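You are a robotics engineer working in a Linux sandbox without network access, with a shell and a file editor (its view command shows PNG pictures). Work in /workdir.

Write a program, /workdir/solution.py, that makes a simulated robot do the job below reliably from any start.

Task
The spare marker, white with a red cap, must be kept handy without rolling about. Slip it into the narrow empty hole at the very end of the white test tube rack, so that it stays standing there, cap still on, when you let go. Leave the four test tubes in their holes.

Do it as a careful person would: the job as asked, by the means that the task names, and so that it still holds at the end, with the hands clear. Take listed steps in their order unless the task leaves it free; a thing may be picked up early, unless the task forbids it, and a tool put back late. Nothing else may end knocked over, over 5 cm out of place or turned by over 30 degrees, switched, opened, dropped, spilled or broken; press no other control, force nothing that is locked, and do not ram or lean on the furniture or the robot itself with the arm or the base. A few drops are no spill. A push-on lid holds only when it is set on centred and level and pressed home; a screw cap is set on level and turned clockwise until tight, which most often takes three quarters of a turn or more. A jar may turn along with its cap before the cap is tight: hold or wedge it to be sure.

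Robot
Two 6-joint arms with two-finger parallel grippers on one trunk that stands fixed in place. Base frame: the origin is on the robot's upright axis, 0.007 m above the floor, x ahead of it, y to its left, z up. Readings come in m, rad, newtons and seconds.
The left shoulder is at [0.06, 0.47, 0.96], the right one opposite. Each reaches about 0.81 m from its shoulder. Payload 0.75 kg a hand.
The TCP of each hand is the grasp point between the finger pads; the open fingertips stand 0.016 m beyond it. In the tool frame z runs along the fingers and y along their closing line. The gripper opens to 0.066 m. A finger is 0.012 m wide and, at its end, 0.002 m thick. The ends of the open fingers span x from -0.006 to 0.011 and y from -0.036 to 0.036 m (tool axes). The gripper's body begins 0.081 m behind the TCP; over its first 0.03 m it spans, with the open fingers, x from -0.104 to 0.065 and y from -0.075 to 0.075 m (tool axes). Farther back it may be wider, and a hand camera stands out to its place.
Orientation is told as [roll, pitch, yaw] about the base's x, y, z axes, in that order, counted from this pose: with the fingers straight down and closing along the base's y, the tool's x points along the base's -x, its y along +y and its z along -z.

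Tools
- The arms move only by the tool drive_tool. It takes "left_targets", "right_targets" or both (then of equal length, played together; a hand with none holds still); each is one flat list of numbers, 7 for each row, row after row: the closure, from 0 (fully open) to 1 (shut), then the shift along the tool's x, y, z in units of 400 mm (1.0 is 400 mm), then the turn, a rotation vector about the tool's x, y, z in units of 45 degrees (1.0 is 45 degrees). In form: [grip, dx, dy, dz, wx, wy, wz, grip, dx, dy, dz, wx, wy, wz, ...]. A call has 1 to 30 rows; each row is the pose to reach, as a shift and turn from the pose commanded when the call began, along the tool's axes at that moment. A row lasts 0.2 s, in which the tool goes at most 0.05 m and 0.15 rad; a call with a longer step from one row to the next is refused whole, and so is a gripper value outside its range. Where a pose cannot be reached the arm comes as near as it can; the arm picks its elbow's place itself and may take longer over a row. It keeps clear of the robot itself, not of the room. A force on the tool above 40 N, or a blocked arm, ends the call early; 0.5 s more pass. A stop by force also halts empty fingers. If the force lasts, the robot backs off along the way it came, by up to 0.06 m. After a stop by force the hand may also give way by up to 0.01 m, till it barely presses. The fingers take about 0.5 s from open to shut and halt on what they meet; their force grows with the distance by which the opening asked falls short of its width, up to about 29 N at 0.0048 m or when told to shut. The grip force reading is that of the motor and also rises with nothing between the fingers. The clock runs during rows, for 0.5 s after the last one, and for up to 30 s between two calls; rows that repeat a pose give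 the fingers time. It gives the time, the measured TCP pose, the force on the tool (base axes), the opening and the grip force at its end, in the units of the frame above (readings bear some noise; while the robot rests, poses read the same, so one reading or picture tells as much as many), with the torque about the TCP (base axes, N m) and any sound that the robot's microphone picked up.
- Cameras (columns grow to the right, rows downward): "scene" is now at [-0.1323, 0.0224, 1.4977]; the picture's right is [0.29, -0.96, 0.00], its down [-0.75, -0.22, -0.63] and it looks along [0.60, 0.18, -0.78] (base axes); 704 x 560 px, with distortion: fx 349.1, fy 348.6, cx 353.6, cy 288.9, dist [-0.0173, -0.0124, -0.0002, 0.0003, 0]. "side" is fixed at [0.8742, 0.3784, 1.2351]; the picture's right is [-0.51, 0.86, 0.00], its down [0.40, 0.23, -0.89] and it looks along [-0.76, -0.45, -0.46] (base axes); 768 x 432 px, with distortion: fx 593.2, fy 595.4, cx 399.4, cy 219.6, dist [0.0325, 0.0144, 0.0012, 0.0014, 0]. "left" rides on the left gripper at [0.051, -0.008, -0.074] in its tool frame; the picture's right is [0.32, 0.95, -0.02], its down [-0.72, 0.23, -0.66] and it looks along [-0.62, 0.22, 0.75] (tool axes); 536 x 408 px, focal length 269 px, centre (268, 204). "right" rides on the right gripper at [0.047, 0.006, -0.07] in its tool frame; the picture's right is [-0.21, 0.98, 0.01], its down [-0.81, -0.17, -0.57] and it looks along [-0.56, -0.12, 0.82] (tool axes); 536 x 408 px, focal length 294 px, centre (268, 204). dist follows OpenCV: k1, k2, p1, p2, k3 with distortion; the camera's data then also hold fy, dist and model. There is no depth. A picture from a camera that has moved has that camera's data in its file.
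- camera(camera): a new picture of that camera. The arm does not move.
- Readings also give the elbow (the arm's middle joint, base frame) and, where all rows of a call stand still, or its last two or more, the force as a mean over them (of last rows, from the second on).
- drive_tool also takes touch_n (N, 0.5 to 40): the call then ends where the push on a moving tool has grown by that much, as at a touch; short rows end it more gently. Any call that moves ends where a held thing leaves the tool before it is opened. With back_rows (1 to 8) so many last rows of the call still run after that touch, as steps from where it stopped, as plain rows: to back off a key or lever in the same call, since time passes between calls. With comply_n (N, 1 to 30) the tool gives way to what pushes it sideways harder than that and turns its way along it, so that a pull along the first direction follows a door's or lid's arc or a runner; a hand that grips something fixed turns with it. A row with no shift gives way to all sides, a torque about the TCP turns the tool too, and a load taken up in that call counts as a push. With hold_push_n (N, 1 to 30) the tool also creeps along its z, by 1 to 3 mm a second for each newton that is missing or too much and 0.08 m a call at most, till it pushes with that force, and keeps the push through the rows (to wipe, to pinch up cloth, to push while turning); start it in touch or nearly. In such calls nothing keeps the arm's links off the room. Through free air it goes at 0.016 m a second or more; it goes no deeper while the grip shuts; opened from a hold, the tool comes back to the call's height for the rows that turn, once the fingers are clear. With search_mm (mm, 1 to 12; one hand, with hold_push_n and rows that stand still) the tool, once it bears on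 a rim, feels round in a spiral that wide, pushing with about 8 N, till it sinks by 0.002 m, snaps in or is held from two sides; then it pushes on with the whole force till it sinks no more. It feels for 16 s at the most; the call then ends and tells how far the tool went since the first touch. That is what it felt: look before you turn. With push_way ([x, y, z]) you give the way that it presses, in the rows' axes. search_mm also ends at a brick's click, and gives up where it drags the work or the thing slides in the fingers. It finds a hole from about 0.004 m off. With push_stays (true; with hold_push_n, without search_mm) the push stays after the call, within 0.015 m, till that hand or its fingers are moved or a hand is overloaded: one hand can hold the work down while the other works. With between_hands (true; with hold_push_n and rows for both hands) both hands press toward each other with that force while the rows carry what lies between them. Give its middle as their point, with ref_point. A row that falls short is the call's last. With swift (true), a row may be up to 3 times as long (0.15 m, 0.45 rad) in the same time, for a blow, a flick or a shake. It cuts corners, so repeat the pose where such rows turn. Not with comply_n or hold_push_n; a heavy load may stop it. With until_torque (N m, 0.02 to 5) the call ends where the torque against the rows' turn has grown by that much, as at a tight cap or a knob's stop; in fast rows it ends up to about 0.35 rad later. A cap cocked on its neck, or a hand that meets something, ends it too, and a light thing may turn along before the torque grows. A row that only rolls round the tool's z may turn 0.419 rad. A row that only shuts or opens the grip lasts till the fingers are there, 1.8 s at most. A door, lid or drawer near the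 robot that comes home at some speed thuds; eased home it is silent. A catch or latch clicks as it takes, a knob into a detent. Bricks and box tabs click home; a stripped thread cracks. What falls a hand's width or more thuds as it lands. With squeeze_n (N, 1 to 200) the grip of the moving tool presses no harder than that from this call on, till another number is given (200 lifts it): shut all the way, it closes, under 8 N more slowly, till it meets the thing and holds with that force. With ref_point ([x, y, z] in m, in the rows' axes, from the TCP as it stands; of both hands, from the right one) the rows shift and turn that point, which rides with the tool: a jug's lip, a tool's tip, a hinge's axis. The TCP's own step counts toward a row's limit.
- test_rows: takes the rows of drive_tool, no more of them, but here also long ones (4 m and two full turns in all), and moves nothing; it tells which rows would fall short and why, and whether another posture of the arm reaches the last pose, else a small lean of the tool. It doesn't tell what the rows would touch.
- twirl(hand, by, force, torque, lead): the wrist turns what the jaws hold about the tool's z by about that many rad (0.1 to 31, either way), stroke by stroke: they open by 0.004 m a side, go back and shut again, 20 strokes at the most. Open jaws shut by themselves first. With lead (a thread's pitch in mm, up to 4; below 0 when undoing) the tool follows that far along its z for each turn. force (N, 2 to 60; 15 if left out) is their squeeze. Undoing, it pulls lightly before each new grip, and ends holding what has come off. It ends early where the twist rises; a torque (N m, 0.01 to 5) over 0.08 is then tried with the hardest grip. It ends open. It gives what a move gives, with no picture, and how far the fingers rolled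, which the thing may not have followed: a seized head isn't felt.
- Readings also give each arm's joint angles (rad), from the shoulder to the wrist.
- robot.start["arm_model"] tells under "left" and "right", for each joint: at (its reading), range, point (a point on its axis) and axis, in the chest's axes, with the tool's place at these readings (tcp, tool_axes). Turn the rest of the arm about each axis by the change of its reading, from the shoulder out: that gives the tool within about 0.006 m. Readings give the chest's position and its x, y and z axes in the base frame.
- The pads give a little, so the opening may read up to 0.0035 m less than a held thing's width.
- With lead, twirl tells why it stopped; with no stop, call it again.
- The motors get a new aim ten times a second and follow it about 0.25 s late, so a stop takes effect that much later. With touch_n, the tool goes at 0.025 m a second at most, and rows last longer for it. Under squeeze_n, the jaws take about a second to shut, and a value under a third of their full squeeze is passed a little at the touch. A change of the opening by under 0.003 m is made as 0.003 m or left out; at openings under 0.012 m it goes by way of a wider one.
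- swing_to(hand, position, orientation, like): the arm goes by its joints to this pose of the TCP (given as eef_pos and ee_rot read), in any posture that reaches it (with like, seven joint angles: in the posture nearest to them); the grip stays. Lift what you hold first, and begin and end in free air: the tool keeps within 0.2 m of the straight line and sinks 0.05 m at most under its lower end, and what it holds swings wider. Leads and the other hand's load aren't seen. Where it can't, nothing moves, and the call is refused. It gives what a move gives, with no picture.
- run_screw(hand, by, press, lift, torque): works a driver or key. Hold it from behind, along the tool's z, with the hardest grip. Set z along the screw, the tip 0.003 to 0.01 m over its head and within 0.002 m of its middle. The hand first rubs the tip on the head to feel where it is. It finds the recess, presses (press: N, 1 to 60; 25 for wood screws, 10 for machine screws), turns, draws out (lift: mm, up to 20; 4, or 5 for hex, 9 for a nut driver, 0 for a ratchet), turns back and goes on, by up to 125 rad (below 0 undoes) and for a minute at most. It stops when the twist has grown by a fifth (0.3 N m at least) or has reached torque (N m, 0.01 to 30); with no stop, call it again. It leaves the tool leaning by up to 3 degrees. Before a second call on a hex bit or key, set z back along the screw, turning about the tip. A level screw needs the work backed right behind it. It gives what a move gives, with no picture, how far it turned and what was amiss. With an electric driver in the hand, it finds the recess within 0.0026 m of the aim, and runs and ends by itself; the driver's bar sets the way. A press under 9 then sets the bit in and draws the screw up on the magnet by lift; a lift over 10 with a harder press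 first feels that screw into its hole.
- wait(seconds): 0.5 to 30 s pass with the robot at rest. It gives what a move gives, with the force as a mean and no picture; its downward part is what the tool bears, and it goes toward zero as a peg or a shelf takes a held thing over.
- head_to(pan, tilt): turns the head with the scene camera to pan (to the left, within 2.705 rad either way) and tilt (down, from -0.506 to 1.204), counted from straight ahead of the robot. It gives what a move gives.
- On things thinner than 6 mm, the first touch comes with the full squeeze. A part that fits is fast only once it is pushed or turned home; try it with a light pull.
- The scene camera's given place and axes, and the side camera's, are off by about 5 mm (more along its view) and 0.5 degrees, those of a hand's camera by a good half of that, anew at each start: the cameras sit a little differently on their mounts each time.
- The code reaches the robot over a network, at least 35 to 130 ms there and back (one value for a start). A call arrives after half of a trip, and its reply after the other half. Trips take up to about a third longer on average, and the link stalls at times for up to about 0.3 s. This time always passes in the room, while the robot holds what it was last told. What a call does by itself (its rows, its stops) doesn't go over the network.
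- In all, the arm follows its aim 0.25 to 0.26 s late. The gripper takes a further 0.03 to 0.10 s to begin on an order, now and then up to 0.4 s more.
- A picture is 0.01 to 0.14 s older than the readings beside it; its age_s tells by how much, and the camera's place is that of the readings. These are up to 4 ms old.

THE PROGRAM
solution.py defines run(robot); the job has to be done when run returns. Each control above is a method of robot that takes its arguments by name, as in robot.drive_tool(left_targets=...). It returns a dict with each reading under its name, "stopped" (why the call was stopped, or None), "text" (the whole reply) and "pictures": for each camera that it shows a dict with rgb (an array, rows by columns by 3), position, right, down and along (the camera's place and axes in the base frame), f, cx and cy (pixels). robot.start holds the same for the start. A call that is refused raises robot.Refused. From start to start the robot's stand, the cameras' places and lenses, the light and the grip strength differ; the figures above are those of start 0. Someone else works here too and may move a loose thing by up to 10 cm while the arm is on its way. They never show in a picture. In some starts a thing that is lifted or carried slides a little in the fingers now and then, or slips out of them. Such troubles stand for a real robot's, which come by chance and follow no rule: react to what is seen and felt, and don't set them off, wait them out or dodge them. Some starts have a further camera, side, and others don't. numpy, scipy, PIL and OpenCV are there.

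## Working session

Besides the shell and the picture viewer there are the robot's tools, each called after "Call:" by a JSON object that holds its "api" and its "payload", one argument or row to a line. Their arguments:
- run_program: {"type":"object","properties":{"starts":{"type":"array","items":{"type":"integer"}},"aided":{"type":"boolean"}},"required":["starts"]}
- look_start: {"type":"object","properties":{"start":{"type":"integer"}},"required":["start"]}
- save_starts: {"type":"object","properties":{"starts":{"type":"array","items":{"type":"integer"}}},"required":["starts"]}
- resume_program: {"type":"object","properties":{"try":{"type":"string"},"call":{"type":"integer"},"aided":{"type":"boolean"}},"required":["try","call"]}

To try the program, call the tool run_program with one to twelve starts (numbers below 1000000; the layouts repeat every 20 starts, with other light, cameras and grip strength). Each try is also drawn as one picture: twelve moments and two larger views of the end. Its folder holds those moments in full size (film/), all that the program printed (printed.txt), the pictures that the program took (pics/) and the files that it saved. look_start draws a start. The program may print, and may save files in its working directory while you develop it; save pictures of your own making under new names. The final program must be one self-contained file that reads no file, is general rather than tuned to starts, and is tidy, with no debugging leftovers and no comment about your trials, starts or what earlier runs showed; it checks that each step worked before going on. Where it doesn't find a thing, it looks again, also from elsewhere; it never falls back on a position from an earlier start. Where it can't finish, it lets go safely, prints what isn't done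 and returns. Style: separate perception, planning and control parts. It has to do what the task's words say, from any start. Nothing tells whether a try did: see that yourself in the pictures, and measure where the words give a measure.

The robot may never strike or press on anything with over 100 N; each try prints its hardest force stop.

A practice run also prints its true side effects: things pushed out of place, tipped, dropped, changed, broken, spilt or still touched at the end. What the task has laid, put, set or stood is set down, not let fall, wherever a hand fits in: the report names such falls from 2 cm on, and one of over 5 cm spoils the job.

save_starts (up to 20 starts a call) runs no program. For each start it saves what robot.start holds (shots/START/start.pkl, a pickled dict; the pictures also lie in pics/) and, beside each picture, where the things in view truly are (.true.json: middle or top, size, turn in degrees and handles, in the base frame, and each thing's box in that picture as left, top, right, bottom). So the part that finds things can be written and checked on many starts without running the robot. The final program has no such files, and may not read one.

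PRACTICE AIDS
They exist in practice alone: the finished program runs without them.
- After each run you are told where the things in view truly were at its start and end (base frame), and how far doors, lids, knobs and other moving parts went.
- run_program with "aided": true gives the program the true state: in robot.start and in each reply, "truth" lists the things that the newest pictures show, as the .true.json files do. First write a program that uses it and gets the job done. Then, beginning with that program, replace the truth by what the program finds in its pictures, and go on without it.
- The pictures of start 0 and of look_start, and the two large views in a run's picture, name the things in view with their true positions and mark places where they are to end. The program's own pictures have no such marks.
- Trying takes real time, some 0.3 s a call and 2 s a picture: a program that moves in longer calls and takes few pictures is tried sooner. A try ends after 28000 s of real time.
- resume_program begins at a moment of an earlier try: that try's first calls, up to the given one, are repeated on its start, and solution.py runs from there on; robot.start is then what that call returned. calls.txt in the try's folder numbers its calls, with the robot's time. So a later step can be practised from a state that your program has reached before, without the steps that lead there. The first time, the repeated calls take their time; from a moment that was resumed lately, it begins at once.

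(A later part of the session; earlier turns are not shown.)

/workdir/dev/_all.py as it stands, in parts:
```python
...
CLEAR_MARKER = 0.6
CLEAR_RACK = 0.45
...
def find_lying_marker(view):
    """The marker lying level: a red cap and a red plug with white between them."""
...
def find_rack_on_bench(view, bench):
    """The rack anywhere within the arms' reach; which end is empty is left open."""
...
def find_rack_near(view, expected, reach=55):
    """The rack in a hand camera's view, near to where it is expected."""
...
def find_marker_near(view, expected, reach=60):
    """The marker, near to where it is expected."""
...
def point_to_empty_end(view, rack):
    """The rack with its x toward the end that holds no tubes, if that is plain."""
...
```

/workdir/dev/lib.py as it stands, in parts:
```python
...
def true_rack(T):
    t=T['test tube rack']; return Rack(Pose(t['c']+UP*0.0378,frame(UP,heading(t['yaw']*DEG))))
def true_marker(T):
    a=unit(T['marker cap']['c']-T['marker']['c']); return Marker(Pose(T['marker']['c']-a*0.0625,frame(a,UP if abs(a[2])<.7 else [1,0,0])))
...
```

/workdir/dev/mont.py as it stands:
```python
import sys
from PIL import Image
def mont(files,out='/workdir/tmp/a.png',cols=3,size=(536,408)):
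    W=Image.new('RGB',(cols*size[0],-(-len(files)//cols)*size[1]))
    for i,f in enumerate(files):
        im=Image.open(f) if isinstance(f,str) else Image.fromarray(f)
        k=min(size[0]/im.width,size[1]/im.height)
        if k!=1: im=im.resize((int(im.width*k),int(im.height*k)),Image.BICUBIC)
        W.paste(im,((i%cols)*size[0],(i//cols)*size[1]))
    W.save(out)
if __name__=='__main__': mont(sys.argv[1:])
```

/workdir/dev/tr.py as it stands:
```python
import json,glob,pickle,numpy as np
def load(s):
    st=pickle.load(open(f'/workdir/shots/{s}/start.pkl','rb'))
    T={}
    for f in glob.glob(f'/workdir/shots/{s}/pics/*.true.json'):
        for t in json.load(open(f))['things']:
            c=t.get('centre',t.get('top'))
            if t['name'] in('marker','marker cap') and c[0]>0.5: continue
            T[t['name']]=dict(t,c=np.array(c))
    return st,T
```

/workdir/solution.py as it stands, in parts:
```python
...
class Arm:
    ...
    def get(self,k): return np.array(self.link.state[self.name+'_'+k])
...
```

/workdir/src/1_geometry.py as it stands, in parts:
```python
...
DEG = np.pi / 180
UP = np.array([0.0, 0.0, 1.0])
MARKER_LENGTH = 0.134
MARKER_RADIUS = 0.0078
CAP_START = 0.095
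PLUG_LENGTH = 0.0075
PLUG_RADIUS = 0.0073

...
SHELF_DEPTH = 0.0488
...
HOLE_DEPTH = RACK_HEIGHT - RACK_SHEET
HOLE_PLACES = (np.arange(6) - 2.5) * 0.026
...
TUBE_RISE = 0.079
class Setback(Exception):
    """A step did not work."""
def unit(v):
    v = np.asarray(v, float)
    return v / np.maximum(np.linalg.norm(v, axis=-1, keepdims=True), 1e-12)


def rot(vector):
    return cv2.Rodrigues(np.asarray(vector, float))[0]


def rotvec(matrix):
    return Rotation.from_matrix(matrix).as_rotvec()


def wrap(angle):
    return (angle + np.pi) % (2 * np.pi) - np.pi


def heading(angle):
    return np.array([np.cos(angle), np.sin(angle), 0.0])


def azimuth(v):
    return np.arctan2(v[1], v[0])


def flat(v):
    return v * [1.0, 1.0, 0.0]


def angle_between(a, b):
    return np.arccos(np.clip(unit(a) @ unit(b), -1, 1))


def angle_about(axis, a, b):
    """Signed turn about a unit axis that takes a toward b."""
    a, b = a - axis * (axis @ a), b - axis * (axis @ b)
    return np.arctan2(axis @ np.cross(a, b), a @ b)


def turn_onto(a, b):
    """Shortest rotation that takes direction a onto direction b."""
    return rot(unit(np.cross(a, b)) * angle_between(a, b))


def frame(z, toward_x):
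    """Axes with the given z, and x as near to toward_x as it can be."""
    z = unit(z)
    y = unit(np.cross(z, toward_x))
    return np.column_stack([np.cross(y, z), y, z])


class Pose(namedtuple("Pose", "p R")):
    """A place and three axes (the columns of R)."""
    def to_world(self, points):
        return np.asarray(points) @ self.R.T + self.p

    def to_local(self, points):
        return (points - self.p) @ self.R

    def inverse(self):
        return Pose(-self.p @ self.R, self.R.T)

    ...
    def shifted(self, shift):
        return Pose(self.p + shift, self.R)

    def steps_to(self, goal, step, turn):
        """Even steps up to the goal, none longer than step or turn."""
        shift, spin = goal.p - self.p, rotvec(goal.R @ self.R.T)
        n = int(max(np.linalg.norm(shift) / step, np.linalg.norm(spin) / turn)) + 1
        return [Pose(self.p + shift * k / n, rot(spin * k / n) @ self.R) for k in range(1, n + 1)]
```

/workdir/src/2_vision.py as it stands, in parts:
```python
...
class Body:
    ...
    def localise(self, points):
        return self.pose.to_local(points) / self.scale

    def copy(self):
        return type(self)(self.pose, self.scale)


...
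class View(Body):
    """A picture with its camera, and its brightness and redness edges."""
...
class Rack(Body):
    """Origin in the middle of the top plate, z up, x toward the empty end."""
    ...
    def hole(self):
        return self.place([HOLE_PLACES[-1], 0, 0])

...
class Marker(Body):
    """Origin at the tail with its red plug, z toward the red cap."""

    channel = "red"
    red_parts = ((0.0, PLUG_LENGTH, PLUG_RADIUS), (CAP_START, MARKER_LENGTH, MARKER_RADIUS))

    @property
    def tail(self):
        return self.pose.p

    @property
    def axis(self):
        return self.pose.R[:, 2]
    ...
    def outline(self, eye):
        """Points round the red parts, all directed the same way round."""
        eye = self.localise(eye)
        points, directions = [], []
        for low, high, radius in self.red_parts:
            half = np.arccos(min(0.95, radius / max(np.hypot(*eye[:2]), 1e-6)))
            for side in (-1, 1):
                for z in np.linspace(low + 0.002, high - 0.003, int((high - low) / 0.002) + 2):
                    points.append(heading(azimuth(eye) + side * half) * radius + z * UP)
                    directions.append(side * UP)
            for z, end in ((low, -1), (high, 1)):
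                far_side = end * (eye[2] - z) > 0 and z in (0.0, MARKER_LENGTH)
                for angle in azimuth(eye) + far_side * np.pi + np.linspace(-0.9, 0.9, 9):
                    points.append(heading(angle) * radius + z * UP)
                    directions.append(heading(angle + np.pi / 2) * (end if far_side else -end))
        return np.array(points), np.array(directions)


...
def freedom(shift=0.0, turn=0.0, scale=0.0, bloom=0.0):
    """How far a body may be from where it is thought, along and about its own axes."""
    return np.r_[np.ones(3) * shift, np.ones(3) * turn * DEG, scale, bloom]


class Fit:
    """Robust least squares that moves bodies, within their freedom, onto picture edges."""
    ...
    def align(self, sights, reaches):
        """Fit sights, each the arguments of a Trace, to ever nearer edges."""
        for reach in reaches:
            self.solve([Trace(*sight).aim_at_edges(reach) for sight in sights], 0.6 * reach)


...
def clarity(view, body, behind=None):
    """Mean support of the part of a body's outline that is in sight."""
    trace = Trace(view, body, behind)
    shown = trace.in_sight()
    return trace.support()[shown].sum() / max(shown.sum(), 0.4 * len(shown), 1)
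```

```bash
cd /workdir/src && python3 - <<'E'
s=open('1_geometry.py').read()
s=s.replace("MARKER_RADIUS = 0.0078\nCAP_START = 0.095\nPLUG_LENGTH = 0.0075\nPLUG_RADIUS = 0.0073","MARKER_RADIUS = 0.0077\nCAP_START = 0.0945\nPLUG_LENGTH = 0.008")
open('1_geometry.py','w').write(s)
s=open('2_vision.py').read()
s=s.replace("((0.0, PLUG_LENGTH, PLUG_RADIUS), (CAP_START, MARKER_LENGTH, MARKER_RADIUS))","((0.0, PLUG_LENGTH), (CAP_START, MARKER_LENGTH))")
s=s.replace("""        for low, high, radius in self.red_parts:
            half = np.arccos(min(0.95, radius / max(np.hypot(*eye[:2]), 1e-6)))
""","""        half = np.arccos(min(0.95, MARKER_RADIUS / max(np.hypot(*eye[:2]), 1e-6)))
        for low, high in self.red_parts:
""").replace("* radius + z * UP","* MARKER_RADIUS + z * UP")
open('2_vision.py','w').write(s)
E
cat > 4_planning.py <<'E'
# ---------------------------------------------------------------------------
# Planning
# ---------------------------------------------------------------------------

GRIP_FROM_TAIL = 0.092
GRASP_TILTS = np.array([25, 21, 35, 45]) * DEG
SAFE_HEIGHT = 0.26
GLASSWARE_HEIGHT = 0.16
ABOVE_HOLE = 0.035

Approach = namedtuple("Approach", "cost azimuth viewpoints")


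class Kinematics:
    """Joint angles of one arm for a tool pose, and back."""

    def __init__(self, model, chest):
        self.start = np.array(model["at"], float)
        self.limits = np.array(model["range"], float)
        self.points = chest.to_world(model["point"])
        self.axes = unit(np.array(model["axis"]) @ chest.R.T)
        self.tool = chest @ Pose(np.array(model["tcp"]), rot(rotvec(np.array(model["tool_axes"]).T)))
        self.shoulder, elbow, wrist = self.points[[1, 3, 5]]
        self.upper_arm, self.forearm = elbow - self.shoulder, wrist - elbow
        self.wrist_in_tool = self.tool.to_local(wrist)

    def pose(self, joints):
        pose = self.tool
        for point, axis, angle in list(zip(self.points, self.axes, joints - self.start))[::-1]:
            turn = rot(axis * angle)
            pose = Pose(point - turn @ point, turn) @ pose
        return pose

    def stretch(self, pose):
        """Distance from shoulder to wrist, as a share of the most there can be."""
        reach = np.linalg.norm(pose.to_world(self.wrist_in_tool) - self.shoulder)
        return reach / (np.linalg.norm(self.upper_arm) + np.linalg.norm(self.forearm))

    def joints(self, pose):
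        """The elbow-up posture with the wrist bent the positive way."""
        a, change = self.axes, np.zeros(7)
        reach = pose.to_world(self.wrist_in_tool) - self.shoulder
        upper, fore = np.linalg.norm([self.upper_arm, self.forearm], axis=1)
        bend = np.arccos(np.clip((reach @ reach - upper ** 2 - fore ** 2) / (2 * upper * fore), -1, 1))
        start_bend = angle_about(a[3], self.upper_arm, self.forearm)
        change[0] = angle_about(a[0], self.upper_arm + self.forearm, reach)
        change[3] = np.sign(start_bend) * bend - start_bend
        change[1] = angle_about(a[1], self.upper_arm + rot(a[3] * change[3]) @ self.forearm,
                                rot(-a[0] * change[0]) @ reach)
        arm = rot(a[0] * change[0]) @ rot(a[1] * change[1]) @ rot(a[3] * change[3])
        wrist = arm.T @ pose.R @ self.tool.R.T
        change[5] = angle_between(a[4], wrist @ a[6]) - angle_about(a[5], a[4], a[6])
        change[4] = angle_about(a[4], rot(a[5] * change[5]) @ a[6], wrist @ a[6])
        roll = (rot(a[4] * change[4]) @ rot(a[5] * change[5])).T @ wrist
        change[6] = angle_about(a[6], a[5], roll @ a[5])
        return wrap(self.start + change)

    def strain(self, *poses):
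        """How awkward the worst of these poses is; infinite if it is out of reach."""
        worst = 0.0
        for pose in poses:
            q, stretch = self.joints(pose), self.stretch(pose)
            room = np.minimum(q - self.limits[:, 0], self.limits[:, 1] - q)[np.ptp(self.limits, axis=1) > 0]
            if not 0.35 < stretch < 0.98 or room.min() < 10 * DEG or q[5] < 15 * DEG:
                return np.inf
            worst = max(worst, (max(0.0, stretch - 0.8) / 0.1) ** 3 + (max(0.0, 0.6 - q[5]) / 0.3) ** 2)
        return worst

    def swing(self, start, goal):
        """Tool poses along the straight way in joint space."""
        first, last = self.joints(start), self.joints(goal)
        n = int(np.max(np.abs(last - first) / [0.05, 0.06, 1, 0.08, 0.11, 0.11, 0.11])) + 1
        return [self.pose(first + (last - first) * k / n) for k in range(1, n)] + [goal]


def leaning_tool(direction, tilt):
    """Tool axes with the fingers tilted from straight down toward an azimuth."""
    ahead = heading(direction)
    return frame(ahead * np.sin(tilt) - UP * np.cos(tilt), -ahead - UP * np.tan(tilt))


def park_pose(arm, bench):
    shoulder = arm.kinematics.shoulder
    place = np.array([shoulder[0] + 0.24, 0.7 * shoulder[1], bench + SAFE_HEIGHT + 0.02])
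    return Pose(place, leaning_tool(0.0, 0.0))


def grasp_pose(marker, tilt):
    """Fingers astride the barrel beside the cap, tilted toward the tail, tips on the bench."""
    lying = frame(marker.axis, UP)
    over, ahead = lying[:, 0], -lying[:, 2]
    tip_depth = 0.011 * np.sin(tilt) + 0.016 * np.cos(tilt)
    place = marker.place(UP * GRIP_FROM_TAIL) + over * (tip_depth - MARKER_RADIUS)
    return Pose(place, frame(ahead * np.sin(tilt) - over * np.cos(tilt), -ahead))


def in_hand(tool, marker):
    """The marker's pose in the tool frame, its y along the fingers' closing line."""
    axis = marker.axis @ tool.R
    return Pose(tool.to_local(marker.tail), frame(axis, np.cross([0, 1.0, 0], axis)))


def upright_pose(held, tail, direction):
    """The tool pose that stands the held marker's tail there, fingers toward an azimuth."""
    return Pose(tail, frame(UP, -heading(direction))) @ held.inverse()


def view_pose(arm, target, direction, elevation, distance):
    """The tool pose whose camera sees the target between the open fingertips."""
    eye = arm.camera.p
    sight = unit(np.array([0.013, 0.0, 0.016]) - eye)
    axes = leaning_tool(0.0, np.pi / 2 - elevation - np.arctan2(-sight[0], sight[2]))
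    axes = rot(UP * (direction - azimuth(axes @ sight))) @ axes
    return Pose(target - axes @ (eye + sight * distance), axes)


def hand_balls(pose, opening, held=None):
    """Balls (x, y, z, radius) that cover a hand and the marker in it."""
    balls = [(0.05, 0, -0.08, 0.03), (-0.075, 0, -0.105, 0.032), (-0.04, 0, -0.12, 0.03),
             (0, 0, -0.1, 0.035), (0, 0, -0.15, 0.04), (0, 0, -0.2, 0.045)]
    for side in (-1, 1):
        y = side * opening / 2
        balls += [(0.002, y, 0.008, 0.01), (0.002, y + side * 0.005, -0.012, 0.012),
                  (0.003, y + side * 0.011, -0.036, 0.018), (0, y + side * 0.016, -0.066, 0.024),
                  (0, side * 0.055, -0.096, 0.026)]
    if held is not None:
        balls += [(*held.to_world(UP * z), 0.01) for z in np.linspace(0.008, MARKER_LENGTH - 0.008, 8)]
    balls = np.array(balls)
    return np.c_[pose.to_world(balls[:, :3]), balls[:, 3]]


def tube_balls(rack):
    centres = [(x, 0, z) for x in HOLE_PLACES[:4] for z in np.linspace(0.005, TUBE_RISE - 0.005, 6)]
    return np.c_[rack.place(centres), np.full(len(centres), 0.012)]


def rack_balls(rack):
    centres = [(x, 0, z) for x in HOLE_PLACES for z in (-0.02, -0.055)]
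    return np.vstack([tube_balls(rack), np.c_[rack.place(centres), np.full(len(centres), 0.032)]])


def gap(balls, others):
    distances = np.linalg.norm(balls[:, None, :3] - others[:, :3], axis=2)
    return np.min(distances - balls[:, 3:] - others[:, 3])


def plan_inspections(arms, rack):
    """Arms and poses for a look at the rack's holes and tubes, easiest first."""
    across = rack.pose.R[:, 1] * np.sign(rack.pose.R[0, 1])
    options = []
    for arm, aside in itertools.product(arms, np.arange(-60, 61, 20) * DEG):
        pose = view_pose(arm, rack.pose.p + UP * 0.07, azimuth(across) + aside, 52 * DEG, 0.2)
        options.append((arm.kinematics.strain(pose) + aside ** 2, arm, pose))
    return [(arm, pose) for cost, arm, pose in sorted(options, key=lambda o: o[0]) if np.isfinite(cost)]


def plan_grasp(arm, marker, rack):
    """Cost and finger tilt of the easiest grasp."""
    options = []
    for rank, tilt in enumerate(GRASP_TILTS):
        pose = grasp_pose(marker, tilt)
        room = min(gap(hand_balls(pose.shifted(UP * h), 0.04), rack_balls(rack)) for h in (0, 0.04, 0.08))
        cost = arm.kinematics.strain(pose, pose.shifted(UP * 0.06)) + 2 * rank + 100 * max(0.0, 0.03 - room)
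        options.append((cost if room > 0 else np.inf, tilt))
    return min(options)


def plan_viewpoints(watcher, rack, direction, hover, seated):
    """Cost and two camera poses: one to triangulate from, then one to watch from the side."""
    first, last = [], []
    for look, (elevation, distance) in itertools.product(np.arange(-100, 101, 5) * DEG,
                                                         ((34 * DEG, 0.225), (38 * DEG, 0.27))):
        apart = abs(wrap(look - direction))
        if not 45 * DEG < apart < 145 * DEG or heading(look) @ rack.pose.R[:, 0] > 0.75:
            continue
        pose = view_pose(watcher, rack.hole, look, elevation, distance)
        balls = hand_balls(pose, 0.066)
        cost = 0.3 * watcher.kinematics.strain(pose) + 10 * (distance - 0.225)
        if np.isfinite(cost) and gap(balls, hover) > 0.025:
            first.append((cost, look, pose))
            if gap(balls, seated) > 0.025:
                last.append((cost + ((apart - np.pi / 2) / (25 * DEG)) ** 2, look, pose))
    pairs = [(a[0] + b[0] + (35 * DEG / (a[1] - b[1])) ** 2, (a[2], b[2]))
             for a, b in itertools.product(first, last) if 24 * DEG < abs(a[1] - b[1]) < 61 * DEG]
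    return min(pairs, key=lambda p: p[0], default=(np.inf, None))


def plan_approach(holder, watcher, held, rack):
    """From which side the hand brings the marker to the hole, and from where that is watched."""
    best = Approach(np.inf, None, None)
    for direction in np.arange(-85, 86, 5) * DEG:
        hover, seated = (upright_pose(held, rack.hole + UP * h, direction) for h in (ABOVE_HOLE, -HOLE_DEPTH))
        room = gap(hand_balls(seated, 0.03), tube_balls(rack))
        over_tubes = max(0.0, heading(direction) @ rack.pose.R[:, 0])
        cost = 1.5 * holder.kinematics.strain(hover, seated) + 10 * over_tubes ** 2
        if room > 0.01 and cost < best.cost:
            more, viewpoints = plan_viewpoints(watcher, rack, direction,
                                               hand_balls(hover, 0.016, held), hand_balls(seated, 0.03))
            if cost + more < best.cost:
                best = Approach(cost + more, direction, viewpoints)
    return best


def plan_route(arm, goal, rack, held=None):
    """The lowest way to a pose that keeps well clear of the rack and the bench."""
    start, obstacles = arm.pose, rack_balls(rack)
    wanted = min(0.035, *(gap(hand_balls(end, arm.opening, held), obstacles) - 0.005 for end in (start, goal)))
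    for height in rack.bench + np.arange(0.13, SAFE_HEIGHT + 0.06, 0.03):
        up, over = (end.shifted(UP * max(0.0, height - end.p[2])) for end in (start, goal))
        swing = arm.kinematics.swing(up, over)
        balls = np.vstack([hand_balls(pose, arm.opening, held) for pose in swing])
        if gap(balls, obstacles) > wanted and np.min(balls[:, 2] - balls[:, 3]) > rack.bench + 0.07:
            break
    return start.steps_to(up, 0.02, 0.1) + swing + over.steps_to(goal, 0.02, 0.1)


E
cat > 5_control.py <<'E'
# ---------------------------------------------------------------------------
# Control
# ---------------------------------------------------------------------------

FULL_OPENING = 0.066
FINGERS_DOWN = np.diag([-1.0, 1.0, -1.0])
JOINT_PLAY = np.array([0.002, 0.016, 0.0, 0.0055, 0.0, 0.001, 0.0])
JOINT_SAG = np.array([0.0, 0.008, 0.0, 0.003, 0.0, 0.004, 0.0])


class Link:
    """The robot and its newest readings."""

    def __init__(self, robot):
        self.robot, self.readings = robot, dict(robot.start)

    def call(self, control, **arguments):
        try:
            reply = getattr(self.robot, control)(**arguments)
        except self.robot.Refused as refusal:
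            raise Setback(f"{control} was refused: {refusal}") from refusal
        self.readings.update(reply)
        return reply

    def view(self, camera):
        return View(self.call("camera", camera=camera)["pictures"][camera])


class Arm:
    """One arm. Commands are offset by the lag that friction and sag cause in each joint."""

    def __init__(self, link, name):
        self.link, self.name = link, name
        start = link.robot.start
        chest = Pose(np.array(start["chest position"]), np.array(start["chest axes"], float).T)
        self.kinematics = Kinematics(start["arm_model"][name], chest)
        self.camera = self.pose.inverse() @ View(start["pictures"][name]).pose
        self.command = self.pose
        self.closure = 0.0
        self.sag = JOINT_SAG.copy()

    def _reading(self, key):
        return np.array(self.link.readings[f"{self.name}_{key}"], float)

    @property
    def pose(self):
        axes = Rotation.from_euler("xyz", self._reading("ee_rot")).as_matrix() @ FINGERS_DOWN
        return Pose(self._reading("eef_pos"), axes)

    @property
    def opening(self):
        return float(self._reading("gripper_width"))

    @property
    def holds_marker(self):
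        return self.closure == 1.0 and 0.009 < self.opening < 0.021

    def view(self):
        return self.link.view(self.name)

    def _lag(self):
        return wrap(self.kinematics.joints(self.pose) - self.kinematics.joints(self.command))

    def _drive(self, commands):
        steps = [step for a, b in zip([self.command] + commands, commands) for step in a.steps_to(b, 0.045, 0.14)]
        for first in range(0, len(steps), 30):
            chunk, rows = steps[first:first + 30], []
            for step in chunk:
                change = self.command.inverse() @ step
                rows += [self.closure, *(change.p / 0.4), *(rotvec(change.R) / (45 * DEG))]
            reply = self.link.call("drive_tool", **{f"{self.name}_targets": [float(v) for v in rows]})
            if reply["stopped"]:
                self.command = self.pose
                raise Setback(f"the {self.name} arm was stopped: {reply['stopped']}")
            self.command = chunk[-1]

    def follow(self, path):
        """Take the measured pose along a list of poses."""
        before = last = self.kinematics.joints(self.pose)
        lag, commands = self._lag(), []
        for pose in path:
            joints = self.kinematics.joints(pose)
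            move = wrap(joints - last)
            way = np.sign(move) * (np.abs(move) > 0.0025) * (JOINT_PLAY > 0)
            edge = self.sag - way * JOINT_PLAY
            lag = np.where(way * (lag - edge) > 0, edge, lag)
            plain, offset = self.kinematics.pose(joints), self.kinematics.pose(joints - lag)
            commands.append(Pose(pose.p + offset.p - plain.p, offset.R @ plain.R.T @ pose.R))
            last = np.where(way != 0, joints, last)
        self._drive(commands)
        moved = wrap(self.kinematics.joints(self.pose) - before)
        if len(path) > 3:
            sliding = (np.abs(move) > 0.006) & (np.abs(moved) > 0.03)
            self.sag += 0.5 * sliding * (self._lag() + np.sign(move) * JOINT_PLAY - self.sag)

    def move(self, goal, step=0.02):
        self.follow(self.pose.steps_to(goal, step, 0.08))

    def nudge(self, goal, point, rise=None):
        """One fine step of a point of the tool toward its goal; small errors are only partly undone."""
        pose = self.pose
        error = goal.to_world(point) - pose.to_world(point)
        spin = rotvec(goal.R @ pose.R.T)
        shift = flat(error) * np.interp(np.linalg.norm(flat(error)), (0.0015, 0.006), (0.55, 1.0))
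        shift[2] = error[2] if rise is None else rise
        axes = rot(spin * np.interp(np.linalg.norm(spin), (DEG, 3 * DEG), (0.4, 1.0))) @ pose.R
        self.move(Pose(pose.to_world(point) + shift - axes @ point, axes), step=0.008)

    def lower(self, goal, point, step=0.003):
        """Lower a point of the tool to its goal in steps. True if it came to rest on something."""
        shortfall = 0.0
        for _ in range(60):
            height = self.pose.to_world(point)[2]
            left = height - goal.to_world(point)[2]
            if left < 0.001:
                return False
            drop = min(step, max(left, 0.003))
            self.nudge(goal, point, -drop)
            missed = drop - (height - self.pose.to_world(point)[2])
            if missed > 0.6 * drop and missed + shortfall > 0.004:
                self._drive([self.command.shifted(UP * 0.6 * (missed + shortfall))])
                return True
            shortfall = missed
        raise Setback(f"the {self.name} hand does not come down")

    def set_opening(self, width):
        self.closure = float(np.clip(1 - width / FULL_OPENING, 0, 1))
        self._drive([self.command] * 3)


E
cat > 6_task.py <<'E'
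# ---------------------------------------------------------------------------
# The job
# ---------------------------------------------------------------------------

def levelled(view, rack):
    """The rack as it stands once the camera's lean is taken out."""
    turn = turn_onto(rack.pose.R[:, 2], UP)
    return Rack(Pose(view.pose.p - turn @ view.pose.p, turn) @ rack.pose)


class Watch:
    """Keeps track, by the free hand's camera, of the held marker and the rack."""

    def __init__(self, holder, watcher, held, rack):
        self.holder, self.watcher = holder, watcher
        self.held, self.rack = held, rack.copy()
        self.scale = 1.0
        self.camera_error = None

    @property
    def marker(self):
        return Marker(self.holder.pose @ self.held, self.scale)

    @property
    def height(self):
        return self.marker.tail[2] - self.rack.hole[2]

    def centred(self, slack=1.0):
        marker = self.marker
        aside = np.abs(self.rack.localise(marker.tail)[:2] - [HOLE_PLACES[-1], 0]).max()
        return aside < 0.0008 * slack and angle_between(marker.axis, UP) < 1.2 * DEG * slack

    def register(self):
        """A picture whose camera is placed by the rack that it shows."""
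        view = self.watcher.view()
        seen = find_rack_near(view, self.rack)
        if seen is None or np.linalg.norm(levelled(view, seen).hole - self.rack.hole) > 0.04:
            raise Setback("the rack is not where it was")
        self.camera_error = self.rack.pose @ seen.pose.inverse()
        view.pose = self.camera_error @ view.pose
        return view

    def acquire(self):
        """Find both things afresh in one picture."""
        view = self.register()
        marker = find_marker_near(view, self.marker)
        if marker is None:
            raise Setback("the held marker is not seen")
        self.held = in_hand(self.holder.pose, marker)
        return view

    def triangulate(self, views):
        """Fit the marker and the cameras to pictures from two places, the newest last."""
        marker, read = self.marker, self.camera_error.inverse() @ views[-1].pose
        fit = Fit({marker: freedom(0.02, (5, 5, 0), 0.02, 0.5), **{view: freedom(0.01, 3) for view in views}})
        fit.align([(view, marker, self.rack) for view in views], (12, 6))
        fit.align([(view, *pair) for view in views for pair in ((marker, self.rack), (self.rack, marker))],
                  (3, 2, 1.5, 1.5))
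        if min(clarity(view, marker) for view in views) < CLEAR_MARKER:
            raise Setback("the two views of the marker disagree")
        self.held, self.scale = in_hand(self.holder.pose, marker), marker.scale
        self.camera_error = views[-1].pose @ read.inverse()

    def track(self, sideways=0.0003):
        """Follow both things through a new picture; the fingers fix the marker sideways."""
        if not self.holder.holds_marker:
            raise Setback("the marker has left the fingers")
        view, marker = self.watcher.view(), self.marker
        read = view.pose
        view.pose = self.camera_error @ read
        Fit({view: freedom(0.0005, 0.15), self.rack: freedom((0.003, 0.003, 0), (0, 0, 2))}).align(
            [(view, self.rack, marker)], (4, 3, 2, 1.5, 1.5))
        slack = freedom((0.004, sideways, 0.006), (sideways / 0.09 / DEG, 3, 0), bloom=0.5)
        Fit({marker: slack}).align([(view, marker, self.rack)], (14, 8, 4, 2, 2))
        if clarity(view, self.rack, marker) < CLEAR_RACK or clarity(view, marker, self.rack) < CLEAR_MARKER:
            raise Setback("lost sight of the marker or the rack")
        self.held = in_hand(self.holder.pose, marker)
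        self.camera_error = view.pose @ read.inverse()
        return view


class Job:
    """The steps of the job, each checked before the next."""

    def __init__(self, robot):
        self.link = Link(robot)
        self.arms = [Arm(self.link, "left"), Arm(self.link, "right")]
        self.holder = self.watcher = None
        self.rack = self.held = None

    def park(self, arm):
        bench = self.rack.bench if self.rack else max(a.pose.p[2] for a in self.arms) - SAFE_HEIGHT + 0.02
        goal = park_pose(arm, bench)
        if np.linalg.norm(arm.pose.p - goal.p) > 0.04:
            arm.follow(plan_route(arm, goal, self.rack) if self.rack else arm.kinematics.swing(arm.pose, goal))

    def survey(self):
        """Find the marker and the rack with the head camera."""
        for arm in self.arms:
            self.park(arm)
        for pan, tilt in ((0.0, 0.92), (0.3, 0.85), (-0.3, 0.85), (0.0, 1.15)):
            self.link.call("head_to", pan=pan, tilt=tilt)
            view = self.link.view("scene")
            marker = find_lying_marker(view)
            rack = marker and find_rack_on_bench(view, marker.tail[2] - MARKER_RADIUS)
            if rack:
                self.rack = Rack(Pose(rack.pose.p, frame(UP, rack.pose.R[:, 0])))
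                return marker
        raise Setback("the marker or the rack is not found")

    def inspect_rack(self):
        """Place the rack more exactly and tell its empty end, with a hand camera."""
        for arm, pose in plan_inspections(self.arms, self.rack)[:4]:
            arm.follow(plan_route(arm, pose, self.rack))
            view = arm.view()
            self.park(arm)
            rack = find_rack_near(view, self.rack)
            rack = rack and point_to_empty_end(view, rack)
            if rack:
                self.rack = levelled(view, rack)
                return
        raise Setback("the empty end of the rack is not found")

    def choose_hands(self, marker):
        """Give the marker to the hand with the easier job; returns the finger tilt."""
        options = []
        for holder, watcher in itertools.permutations(self.arms):
            cost, tilt = plan_grasp(holder, marker, self.rack)
            if np.isfinite(cost):
                held = in_hand(grasp_pose(marker, tilt), marker)
                cost += plan_approach(holder, watcher, held, self.rack).cost
            options.append((cost, tilt, holder, watcher))
        cost, tilt, self.holder, self.watcher = min(options, key=lambda o: o[0])
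        if not np.isfinite(cost):
            raise Setback("no hand reaches both the marker and the hole")
        return tilt

    def pick(self, marker, tilt):
        arm = self.holder
        for _ in range(3):
            grasp = grasp_pose(marker, tilt)
            arm.follow(plan_route(arm, grasp.shifted(UP * 0.07 + marker.axis * 0.06), self.rack))
            expected, marker = marker, find_lying_marker(arm.view())
            if marker is None:
                raise Setback("the marker is not where it was")
            if np.linalg.norm(marker.tail - expected.tail) < 0.05:
                break
        arm.set_opening(0.042)
        for _ in range(4):
            grasp = grasp_pose(marker, tilt)
            arm.move(grasp.shifted(UP * 0.028))
            marker = find_marker_near(arm.view(), marker)
            if marker is None:
                raise Setback("the marker is not where it was")
            grasp = grasp_pose(marker, tilt)
            if np.linalg.norm(flat(grasp.p - arm.pose.p)) < 0.006:
                break
        arm.move(grasp.shifted(UP * 0.01), step=0.008)
        if not arm.lower(grasp.shifted(-UP * 0.015), np.zeros(3)):
            raise Setback("the fingers did not feel the bench")
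        arm.set_opening(0.0)
        if not arm.holds_marker:
            raise Setback("the fingers missed the marker")
        self.held = in_hand(grasp, marker)
        arm.move(grasp.shifted(UP * 0.025), step=0.008)
        self.check_grip()

    def check_grip(self):
        """See by the hand's own camera how the marker sits in the fingers."""
        arm = self.holder
        marker = arm.holds_marker and find_marker_near(arm.view(), Marker(arm.pose @ self.held))
        if not marker:
            raise Setback("the marker is not seen in the fingers")
        self.held = in_hand(arm.pose, marker)

    def bring_over_hole(self):
        """Turn the marker upright over the hole and measure where it is from two sides."""
        holder, watcher, rack = self.holder, self.watcher, self.rack
        approach = plan_approach(holder, watcher, self.held, rack)
        if approach.viewpoints is None:
            raise Setback("the hole cannot be reached with this grip")
        aside = rack.pose.R[:, 0] * 0.01 - heading(approach.azimuth) * 0.025
        near = upright_pose(self.held, rack.hole + UP * (ABOVE_HOLE + 0.01) + aside, approach.azimuth)
        holder.follow(plan_route(holder, near.shifted(2 * aside), rack, self.held))
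        self.check_grip()
        holder.move(near)
        watch = Watch(holder, watcher, self.held, rack)
        first, second = approach.viewpoints
        watcher.follow(plan_route(watcher, first, rack))
        watch.acquire()
        holder.move(upright_pose(watch.held, rack.hole + UP * 0.022, approach.azimuth), step=0.008)
        views = [watch.track(sideways=0.004)]
        watcher.move(second)
        views.append(watch.register())
        watch.triangulate(views)
        return watch, approach.azimuth

    def thread(self, watch, direction, depth):
        """Centre the tail over the hole in the plate at this depth and pass it through."""
        def goal(height):
            return upright_pose(watch.held, watch.rack.hole + UP * (height - depth), direction), watch.held.p

        for _ in range(6):
            self.holder.lower(*goal(0.009), step=0.007)
            for round_ in range(12):
                if watch.centred(1 + round_ / 12) and watch.height + depth > 0.002:
                    watch.track()
                    if watch.centred(1.25 + round_ / 12):
                        break
                self.holder.nudge(*goal(0.007), rise=None if watch.height + depth < 0.004 else 0.0)
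            self.holder.lower(*goal(-0.007), step=0.004)
            watch.track()
            if watch.height + depth < -0.004:
                return
        raise Setback("the marker does not go into the hole")

    def insert(self):
        watch, direction = self.bring_over_hole()
        for depth in (0.0, SHELF_DEPTH):
            self.thread(watch, direction, depth)
        floor = upright_pose(watch.held, watch.rack.hole - UP * (HOLE_DEPTH + 0.003), direction)
        self.holder.lower(floor, watch.held.p)
        watch.track()
        self.holder.set_opening(0.032)
        away = UP * 0.7 - heading(direction)
        self.holder.move(self.holder.pose.shifted(UP * 0.006), step=0.008)
        self.holder.move(self.holder.pose.shifted(away * 0.05), step=0.01)
        self.watcher.view()

    def attempt(self):
        marker = self.survey()
        self.inspect_rack()
        self.pick(marker, self.choose_hands(marker))
        self.insert()
        self.park(self.watcher)
        self.park(self.holder)


def run(robot):
    try:
        Job(robot).attempt()
    except Setback as setback:
        print("Not done:", setback)
E
cd ../dev; cat > hooks.py <<'E'


import pickle, traceback
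np.set_printoptions(precision=1, suppress=True, linewidth=200)
_LOG=[]; _OUT=[]
def _say(*a): _OUT.append(f'[{len(_LOG)-1}] '+' '.join(str(x) for x in a))
class _Rec:
    def __init__(s,r): s.r=r; s.start=r.start; s.Refused=r.Refused; _LOG.clear(); _OUT.clear(); _LOG.append(('start',{},r.start))
    def __getattr__(s,n):
        def f(**kw):
            o=getattr(s.r,n)(**kw); _LOG.append((n,kw,o))
            if o.get('stopped'): _say('STOPPED',o['stopped'])
            return o
        return f
def _truth():
    T={}
    for e in _LOG:
        for t in e[2].get('truth') or []:
            c=t.get('centre',t.get('top'))
            if c is None or (t['name'] in('marker','marker cap') and c[0]>0.58 and c[1]<-0.1): continue
            T[t['name']]=np.array(c)
    return T
def _after(cls,name,fn):
    old=getattr(cls,name)
    def new(self,*a,**k):
        r=old(self,*a,**k); fn(self,r,*a); return r
    setattr(cls,name,new)
def _w(name):
    def f(w,r,*a):
        m=w.marker; R=w.rack.pose.R; e=(m.tail-w.rack.hole)@R*1e3; T=_truth(); s=''
        if T:
            ax=unit(T['marker cap']-T['marker']); t=(T['marker']-T['sixth rack hole']-UP*0.071)
            s=f'ERR {(m.tail+m.axis*0.0625-w.rack.hole-t)@R*1e3} {((m.axis-ax)@R/DEG)[:2]}'
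        v=r if isinstance(r,View) else a[0][-1]
        _say(name,e,(m.axis@R/DEG)[:2],f'sc {w.scale:.3f} cl {clarity(v,w.rack,m):.2f} {clarity(v,m,w.rack):.2f}',s)
    return f
for _n in('acquire','triangulate','track'): _after(Watch,_n,_w(_n))
_after(Job,'check_grip',lambda j,r:_say('grip',j.held.p*1e3,j.held.R[:,2]*100,j.holder.opening))
_after(Job,'choose_hands',lambda j,r,*a:_say('holder',j.holder.name))
_after(Arm,'lower',lambda s,r,g,p,*a:_say('lower',r,(s.pose.to_world(p)-g.to_world(p))*1e3,s._reading('wrist_force')))
_si=Setback.__init__
def _sinit(s,*a): _si(s,*a); _say('SETBACK',*a)
Setback.__init__=_sinit
_run=run
def run(robot):
    try: _run(_Rec(robot))
    finally:
        pickle.dump(_LOG,open('log.pkl','wb')); open('dbg.txt','w').write('\n'.join(_OUT)+'\n')
E
cat > build.sh <<'E'
#!/bin/bash
cd /workdir; cat src/[0-9]_*.py > solution.py; [ "$1" = final ] || cat dev/hooks.py $@ >> solution.py; python3 -m py_compile solution.py
E
chmod +x build.sh; ./build.sh; cat > t4.py <<'E'
from lib import *
class Rb: pass
for s in range(20):
    st,T=load(s); rb=Rb(); rb.start=st; J=Job(rb); J.rack=rack=true_rack(T); m=true_marker(T); line=f'{s:2d} n{azimuth(rack.pose.R[:,1])/DEG:4.0f}'; t=time.time()
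    for h,w in itertools.permutations(J.arms):
        c,tilt=plan_grasp(h,m,rack); held=in_hand(grasp_pose(m,tilt),m); a=plan_approach(h,w,held,rack)
        line+=f' | {h.name} {c:.1f}+{a.cost:.1f} tilt {tilt/DEG:.0f}'
        if a.viewpoints:
            line+=f' az {a.azimuth/DEG:.0f} str {h.kinematics.stretch(upright_pose(held,rack.hole+UP*.03,a.azimuth)):.2f} views '+' '.join(f'{azimuth(rack.hole-(v@w.camera).p)/DEG:.0f}/{np.linalg.norm(rack.hole-(v@w.camera).p):.2f}' for v in a.viewpoints)
    print(line,plan_inspections(J.arms,rack)[0][0].name,f'{time.time()-t:.0f}s')
E
python3 t4.py
```

```text
 0 n   3 | left 0.4+4.3 tilt 25 az -5 str 0.70 views 60/0.27 85/0.23 | right 0.1+4.9 tilt 25 az 70 str 0.93 views -45/0.23 -10/0.23 left 0s
 1 n   1 | left 0.2+inf tilt 25 | right 0.1+5.5 tilt 25 az 70 str 0.94 views -45/0.23 -10/0.23 left 0s
 2 n  -1 | left 2.9+1.9 tilt 25 az -5 str 0.69 views 55/0.27 90/0.23 | right 0.0+1.2 tilt 25 az 80 str 0.86 views -45/0.23 0/0.23 left 0s
 3 n  11 | left 0.8+inf tilt 25 | right 0.0+4.0 tilt 25 az 70 str 0.91 views 0/0.23 -35/0.23 left 0s
 4 n -11 | left 0.3+5.2 tilt 25 az -15 str 0.63 views 50/0.27 75/0.23 | right 0.2+7.6 tilt 25 az 70 str 0.96 views -55/0.23 -10/0.23 left 0s
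 5 n  11 | left inf+5.1 tilt 21 az 5 str 0.92 views 70/0.27 100/0.23 | right 0.0+1.3 tilt 25 az 85 str 0.81 views -35/0.23 0/0.23 left 0s
 6 n -13 | left 5.1+1.3 tilt 25 az -20 str 0.73 views 100/0.23 60/0.22 | right 0.0+0.4 tilt 25 az 85 str 0.79 views -60/0.23 0/0.22 left 0s
 7 n   1 | left 0.1+3.8 tilt 25 az -5 str 0.66 views 60/0.27 90/0.23 | right 0.0+2.5 tilt 25 az 75 str 0.89 views -45/0.23 -5/0.23 left 0s
 8 n  -2 | left 4.4+1.7 tilt 25 az -5 str 0.83 views 55/0.27 90/0.22 | right 0.0+0.6 tilt 25 az 85 str 0.84 views -50/0.23 0/0.23 left 0s
 9 n -10 | left 0.6+1.8 tilt 25 az -15 str 0.60 views 45/0.27 80/0.23 | right 0.0+1.6 tilt 25 az 80 str 0.88 views -55/0.23 -5/0.23 left 0s
10 n -21 | left 4.7+1.2 tilt 25 az -25 str 0.66 views 95/0.23 55/0.23 | right 0.0+0.4 tilt 25 az 85 str 0.81 views -60/0.22 0/0.23 left 0s
11 n  -1 | left 0.1+3.3 tilt 25 az -10 str 0.63 views 55/0.27 85/0.23 | right 0.0+2.7 tilt 25 az 80 str 0.91 views -45/0.23 0/0.22 left 0s
12 n   0 | left 0.8+2.2 tilt 25 az -5 str 0.70 views 60/0.27 95/0.23 | right 0.0+0.9 tilt 25 az 85 str 0.85 views -45/0.22 0/0.23 left 0s
13 n  -3 | left 0.1+3.3 tilt 25 az -10 str 0.62 views 55/0.27 85/0.23 | right 0.0+3.3 tilt 25 az 75 str 0.91 views -50/0.22 -5/0.23 left 0s
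14 n  15 | left 3.0+inf tilt 25 | right 0.0+2.8 tilt 25 az 70 str 0.88 views 5/0.27 -30/0.23 left 0s
15 n   8 | left 3.6+2.2 tilt 25 az 0 str 0.78 views 65/0.27 100/0.23 | right 0.0+0.8 tilt 25 az 85 str 0.82 views -40/0.23 5/0.23 left 0s
16 n -10 | left 0.0+2.3 tilt 25 az -15 str 0.55 views 50/0.27 85/0.22 | right 0.0+2.1 tilt 25 az 80 str 0.89 views -55/0.23 -5/0.23 left 0s
17 n   1 | left 1.2+2.6 tilt 25 az -5 str 0.65 views 55/0.27 85/0.23 | right 0.0+2.6 tilt 25 az 80 str 0.90 views -45/0.23 0/0.23 left 0s
18 n  21 | left 0.0+inf tilt 25 | right 0.1+5.8 tilt 25 az 75 str 0.94 views 15/0.27 -25/0.23 left 0s
19 n  19 | left 0.6+inf tilt 25 | right 0.0+3.6 tilt 25 az 75 str 0.90 views 10/0.27 -25/0.22 left 0s
```

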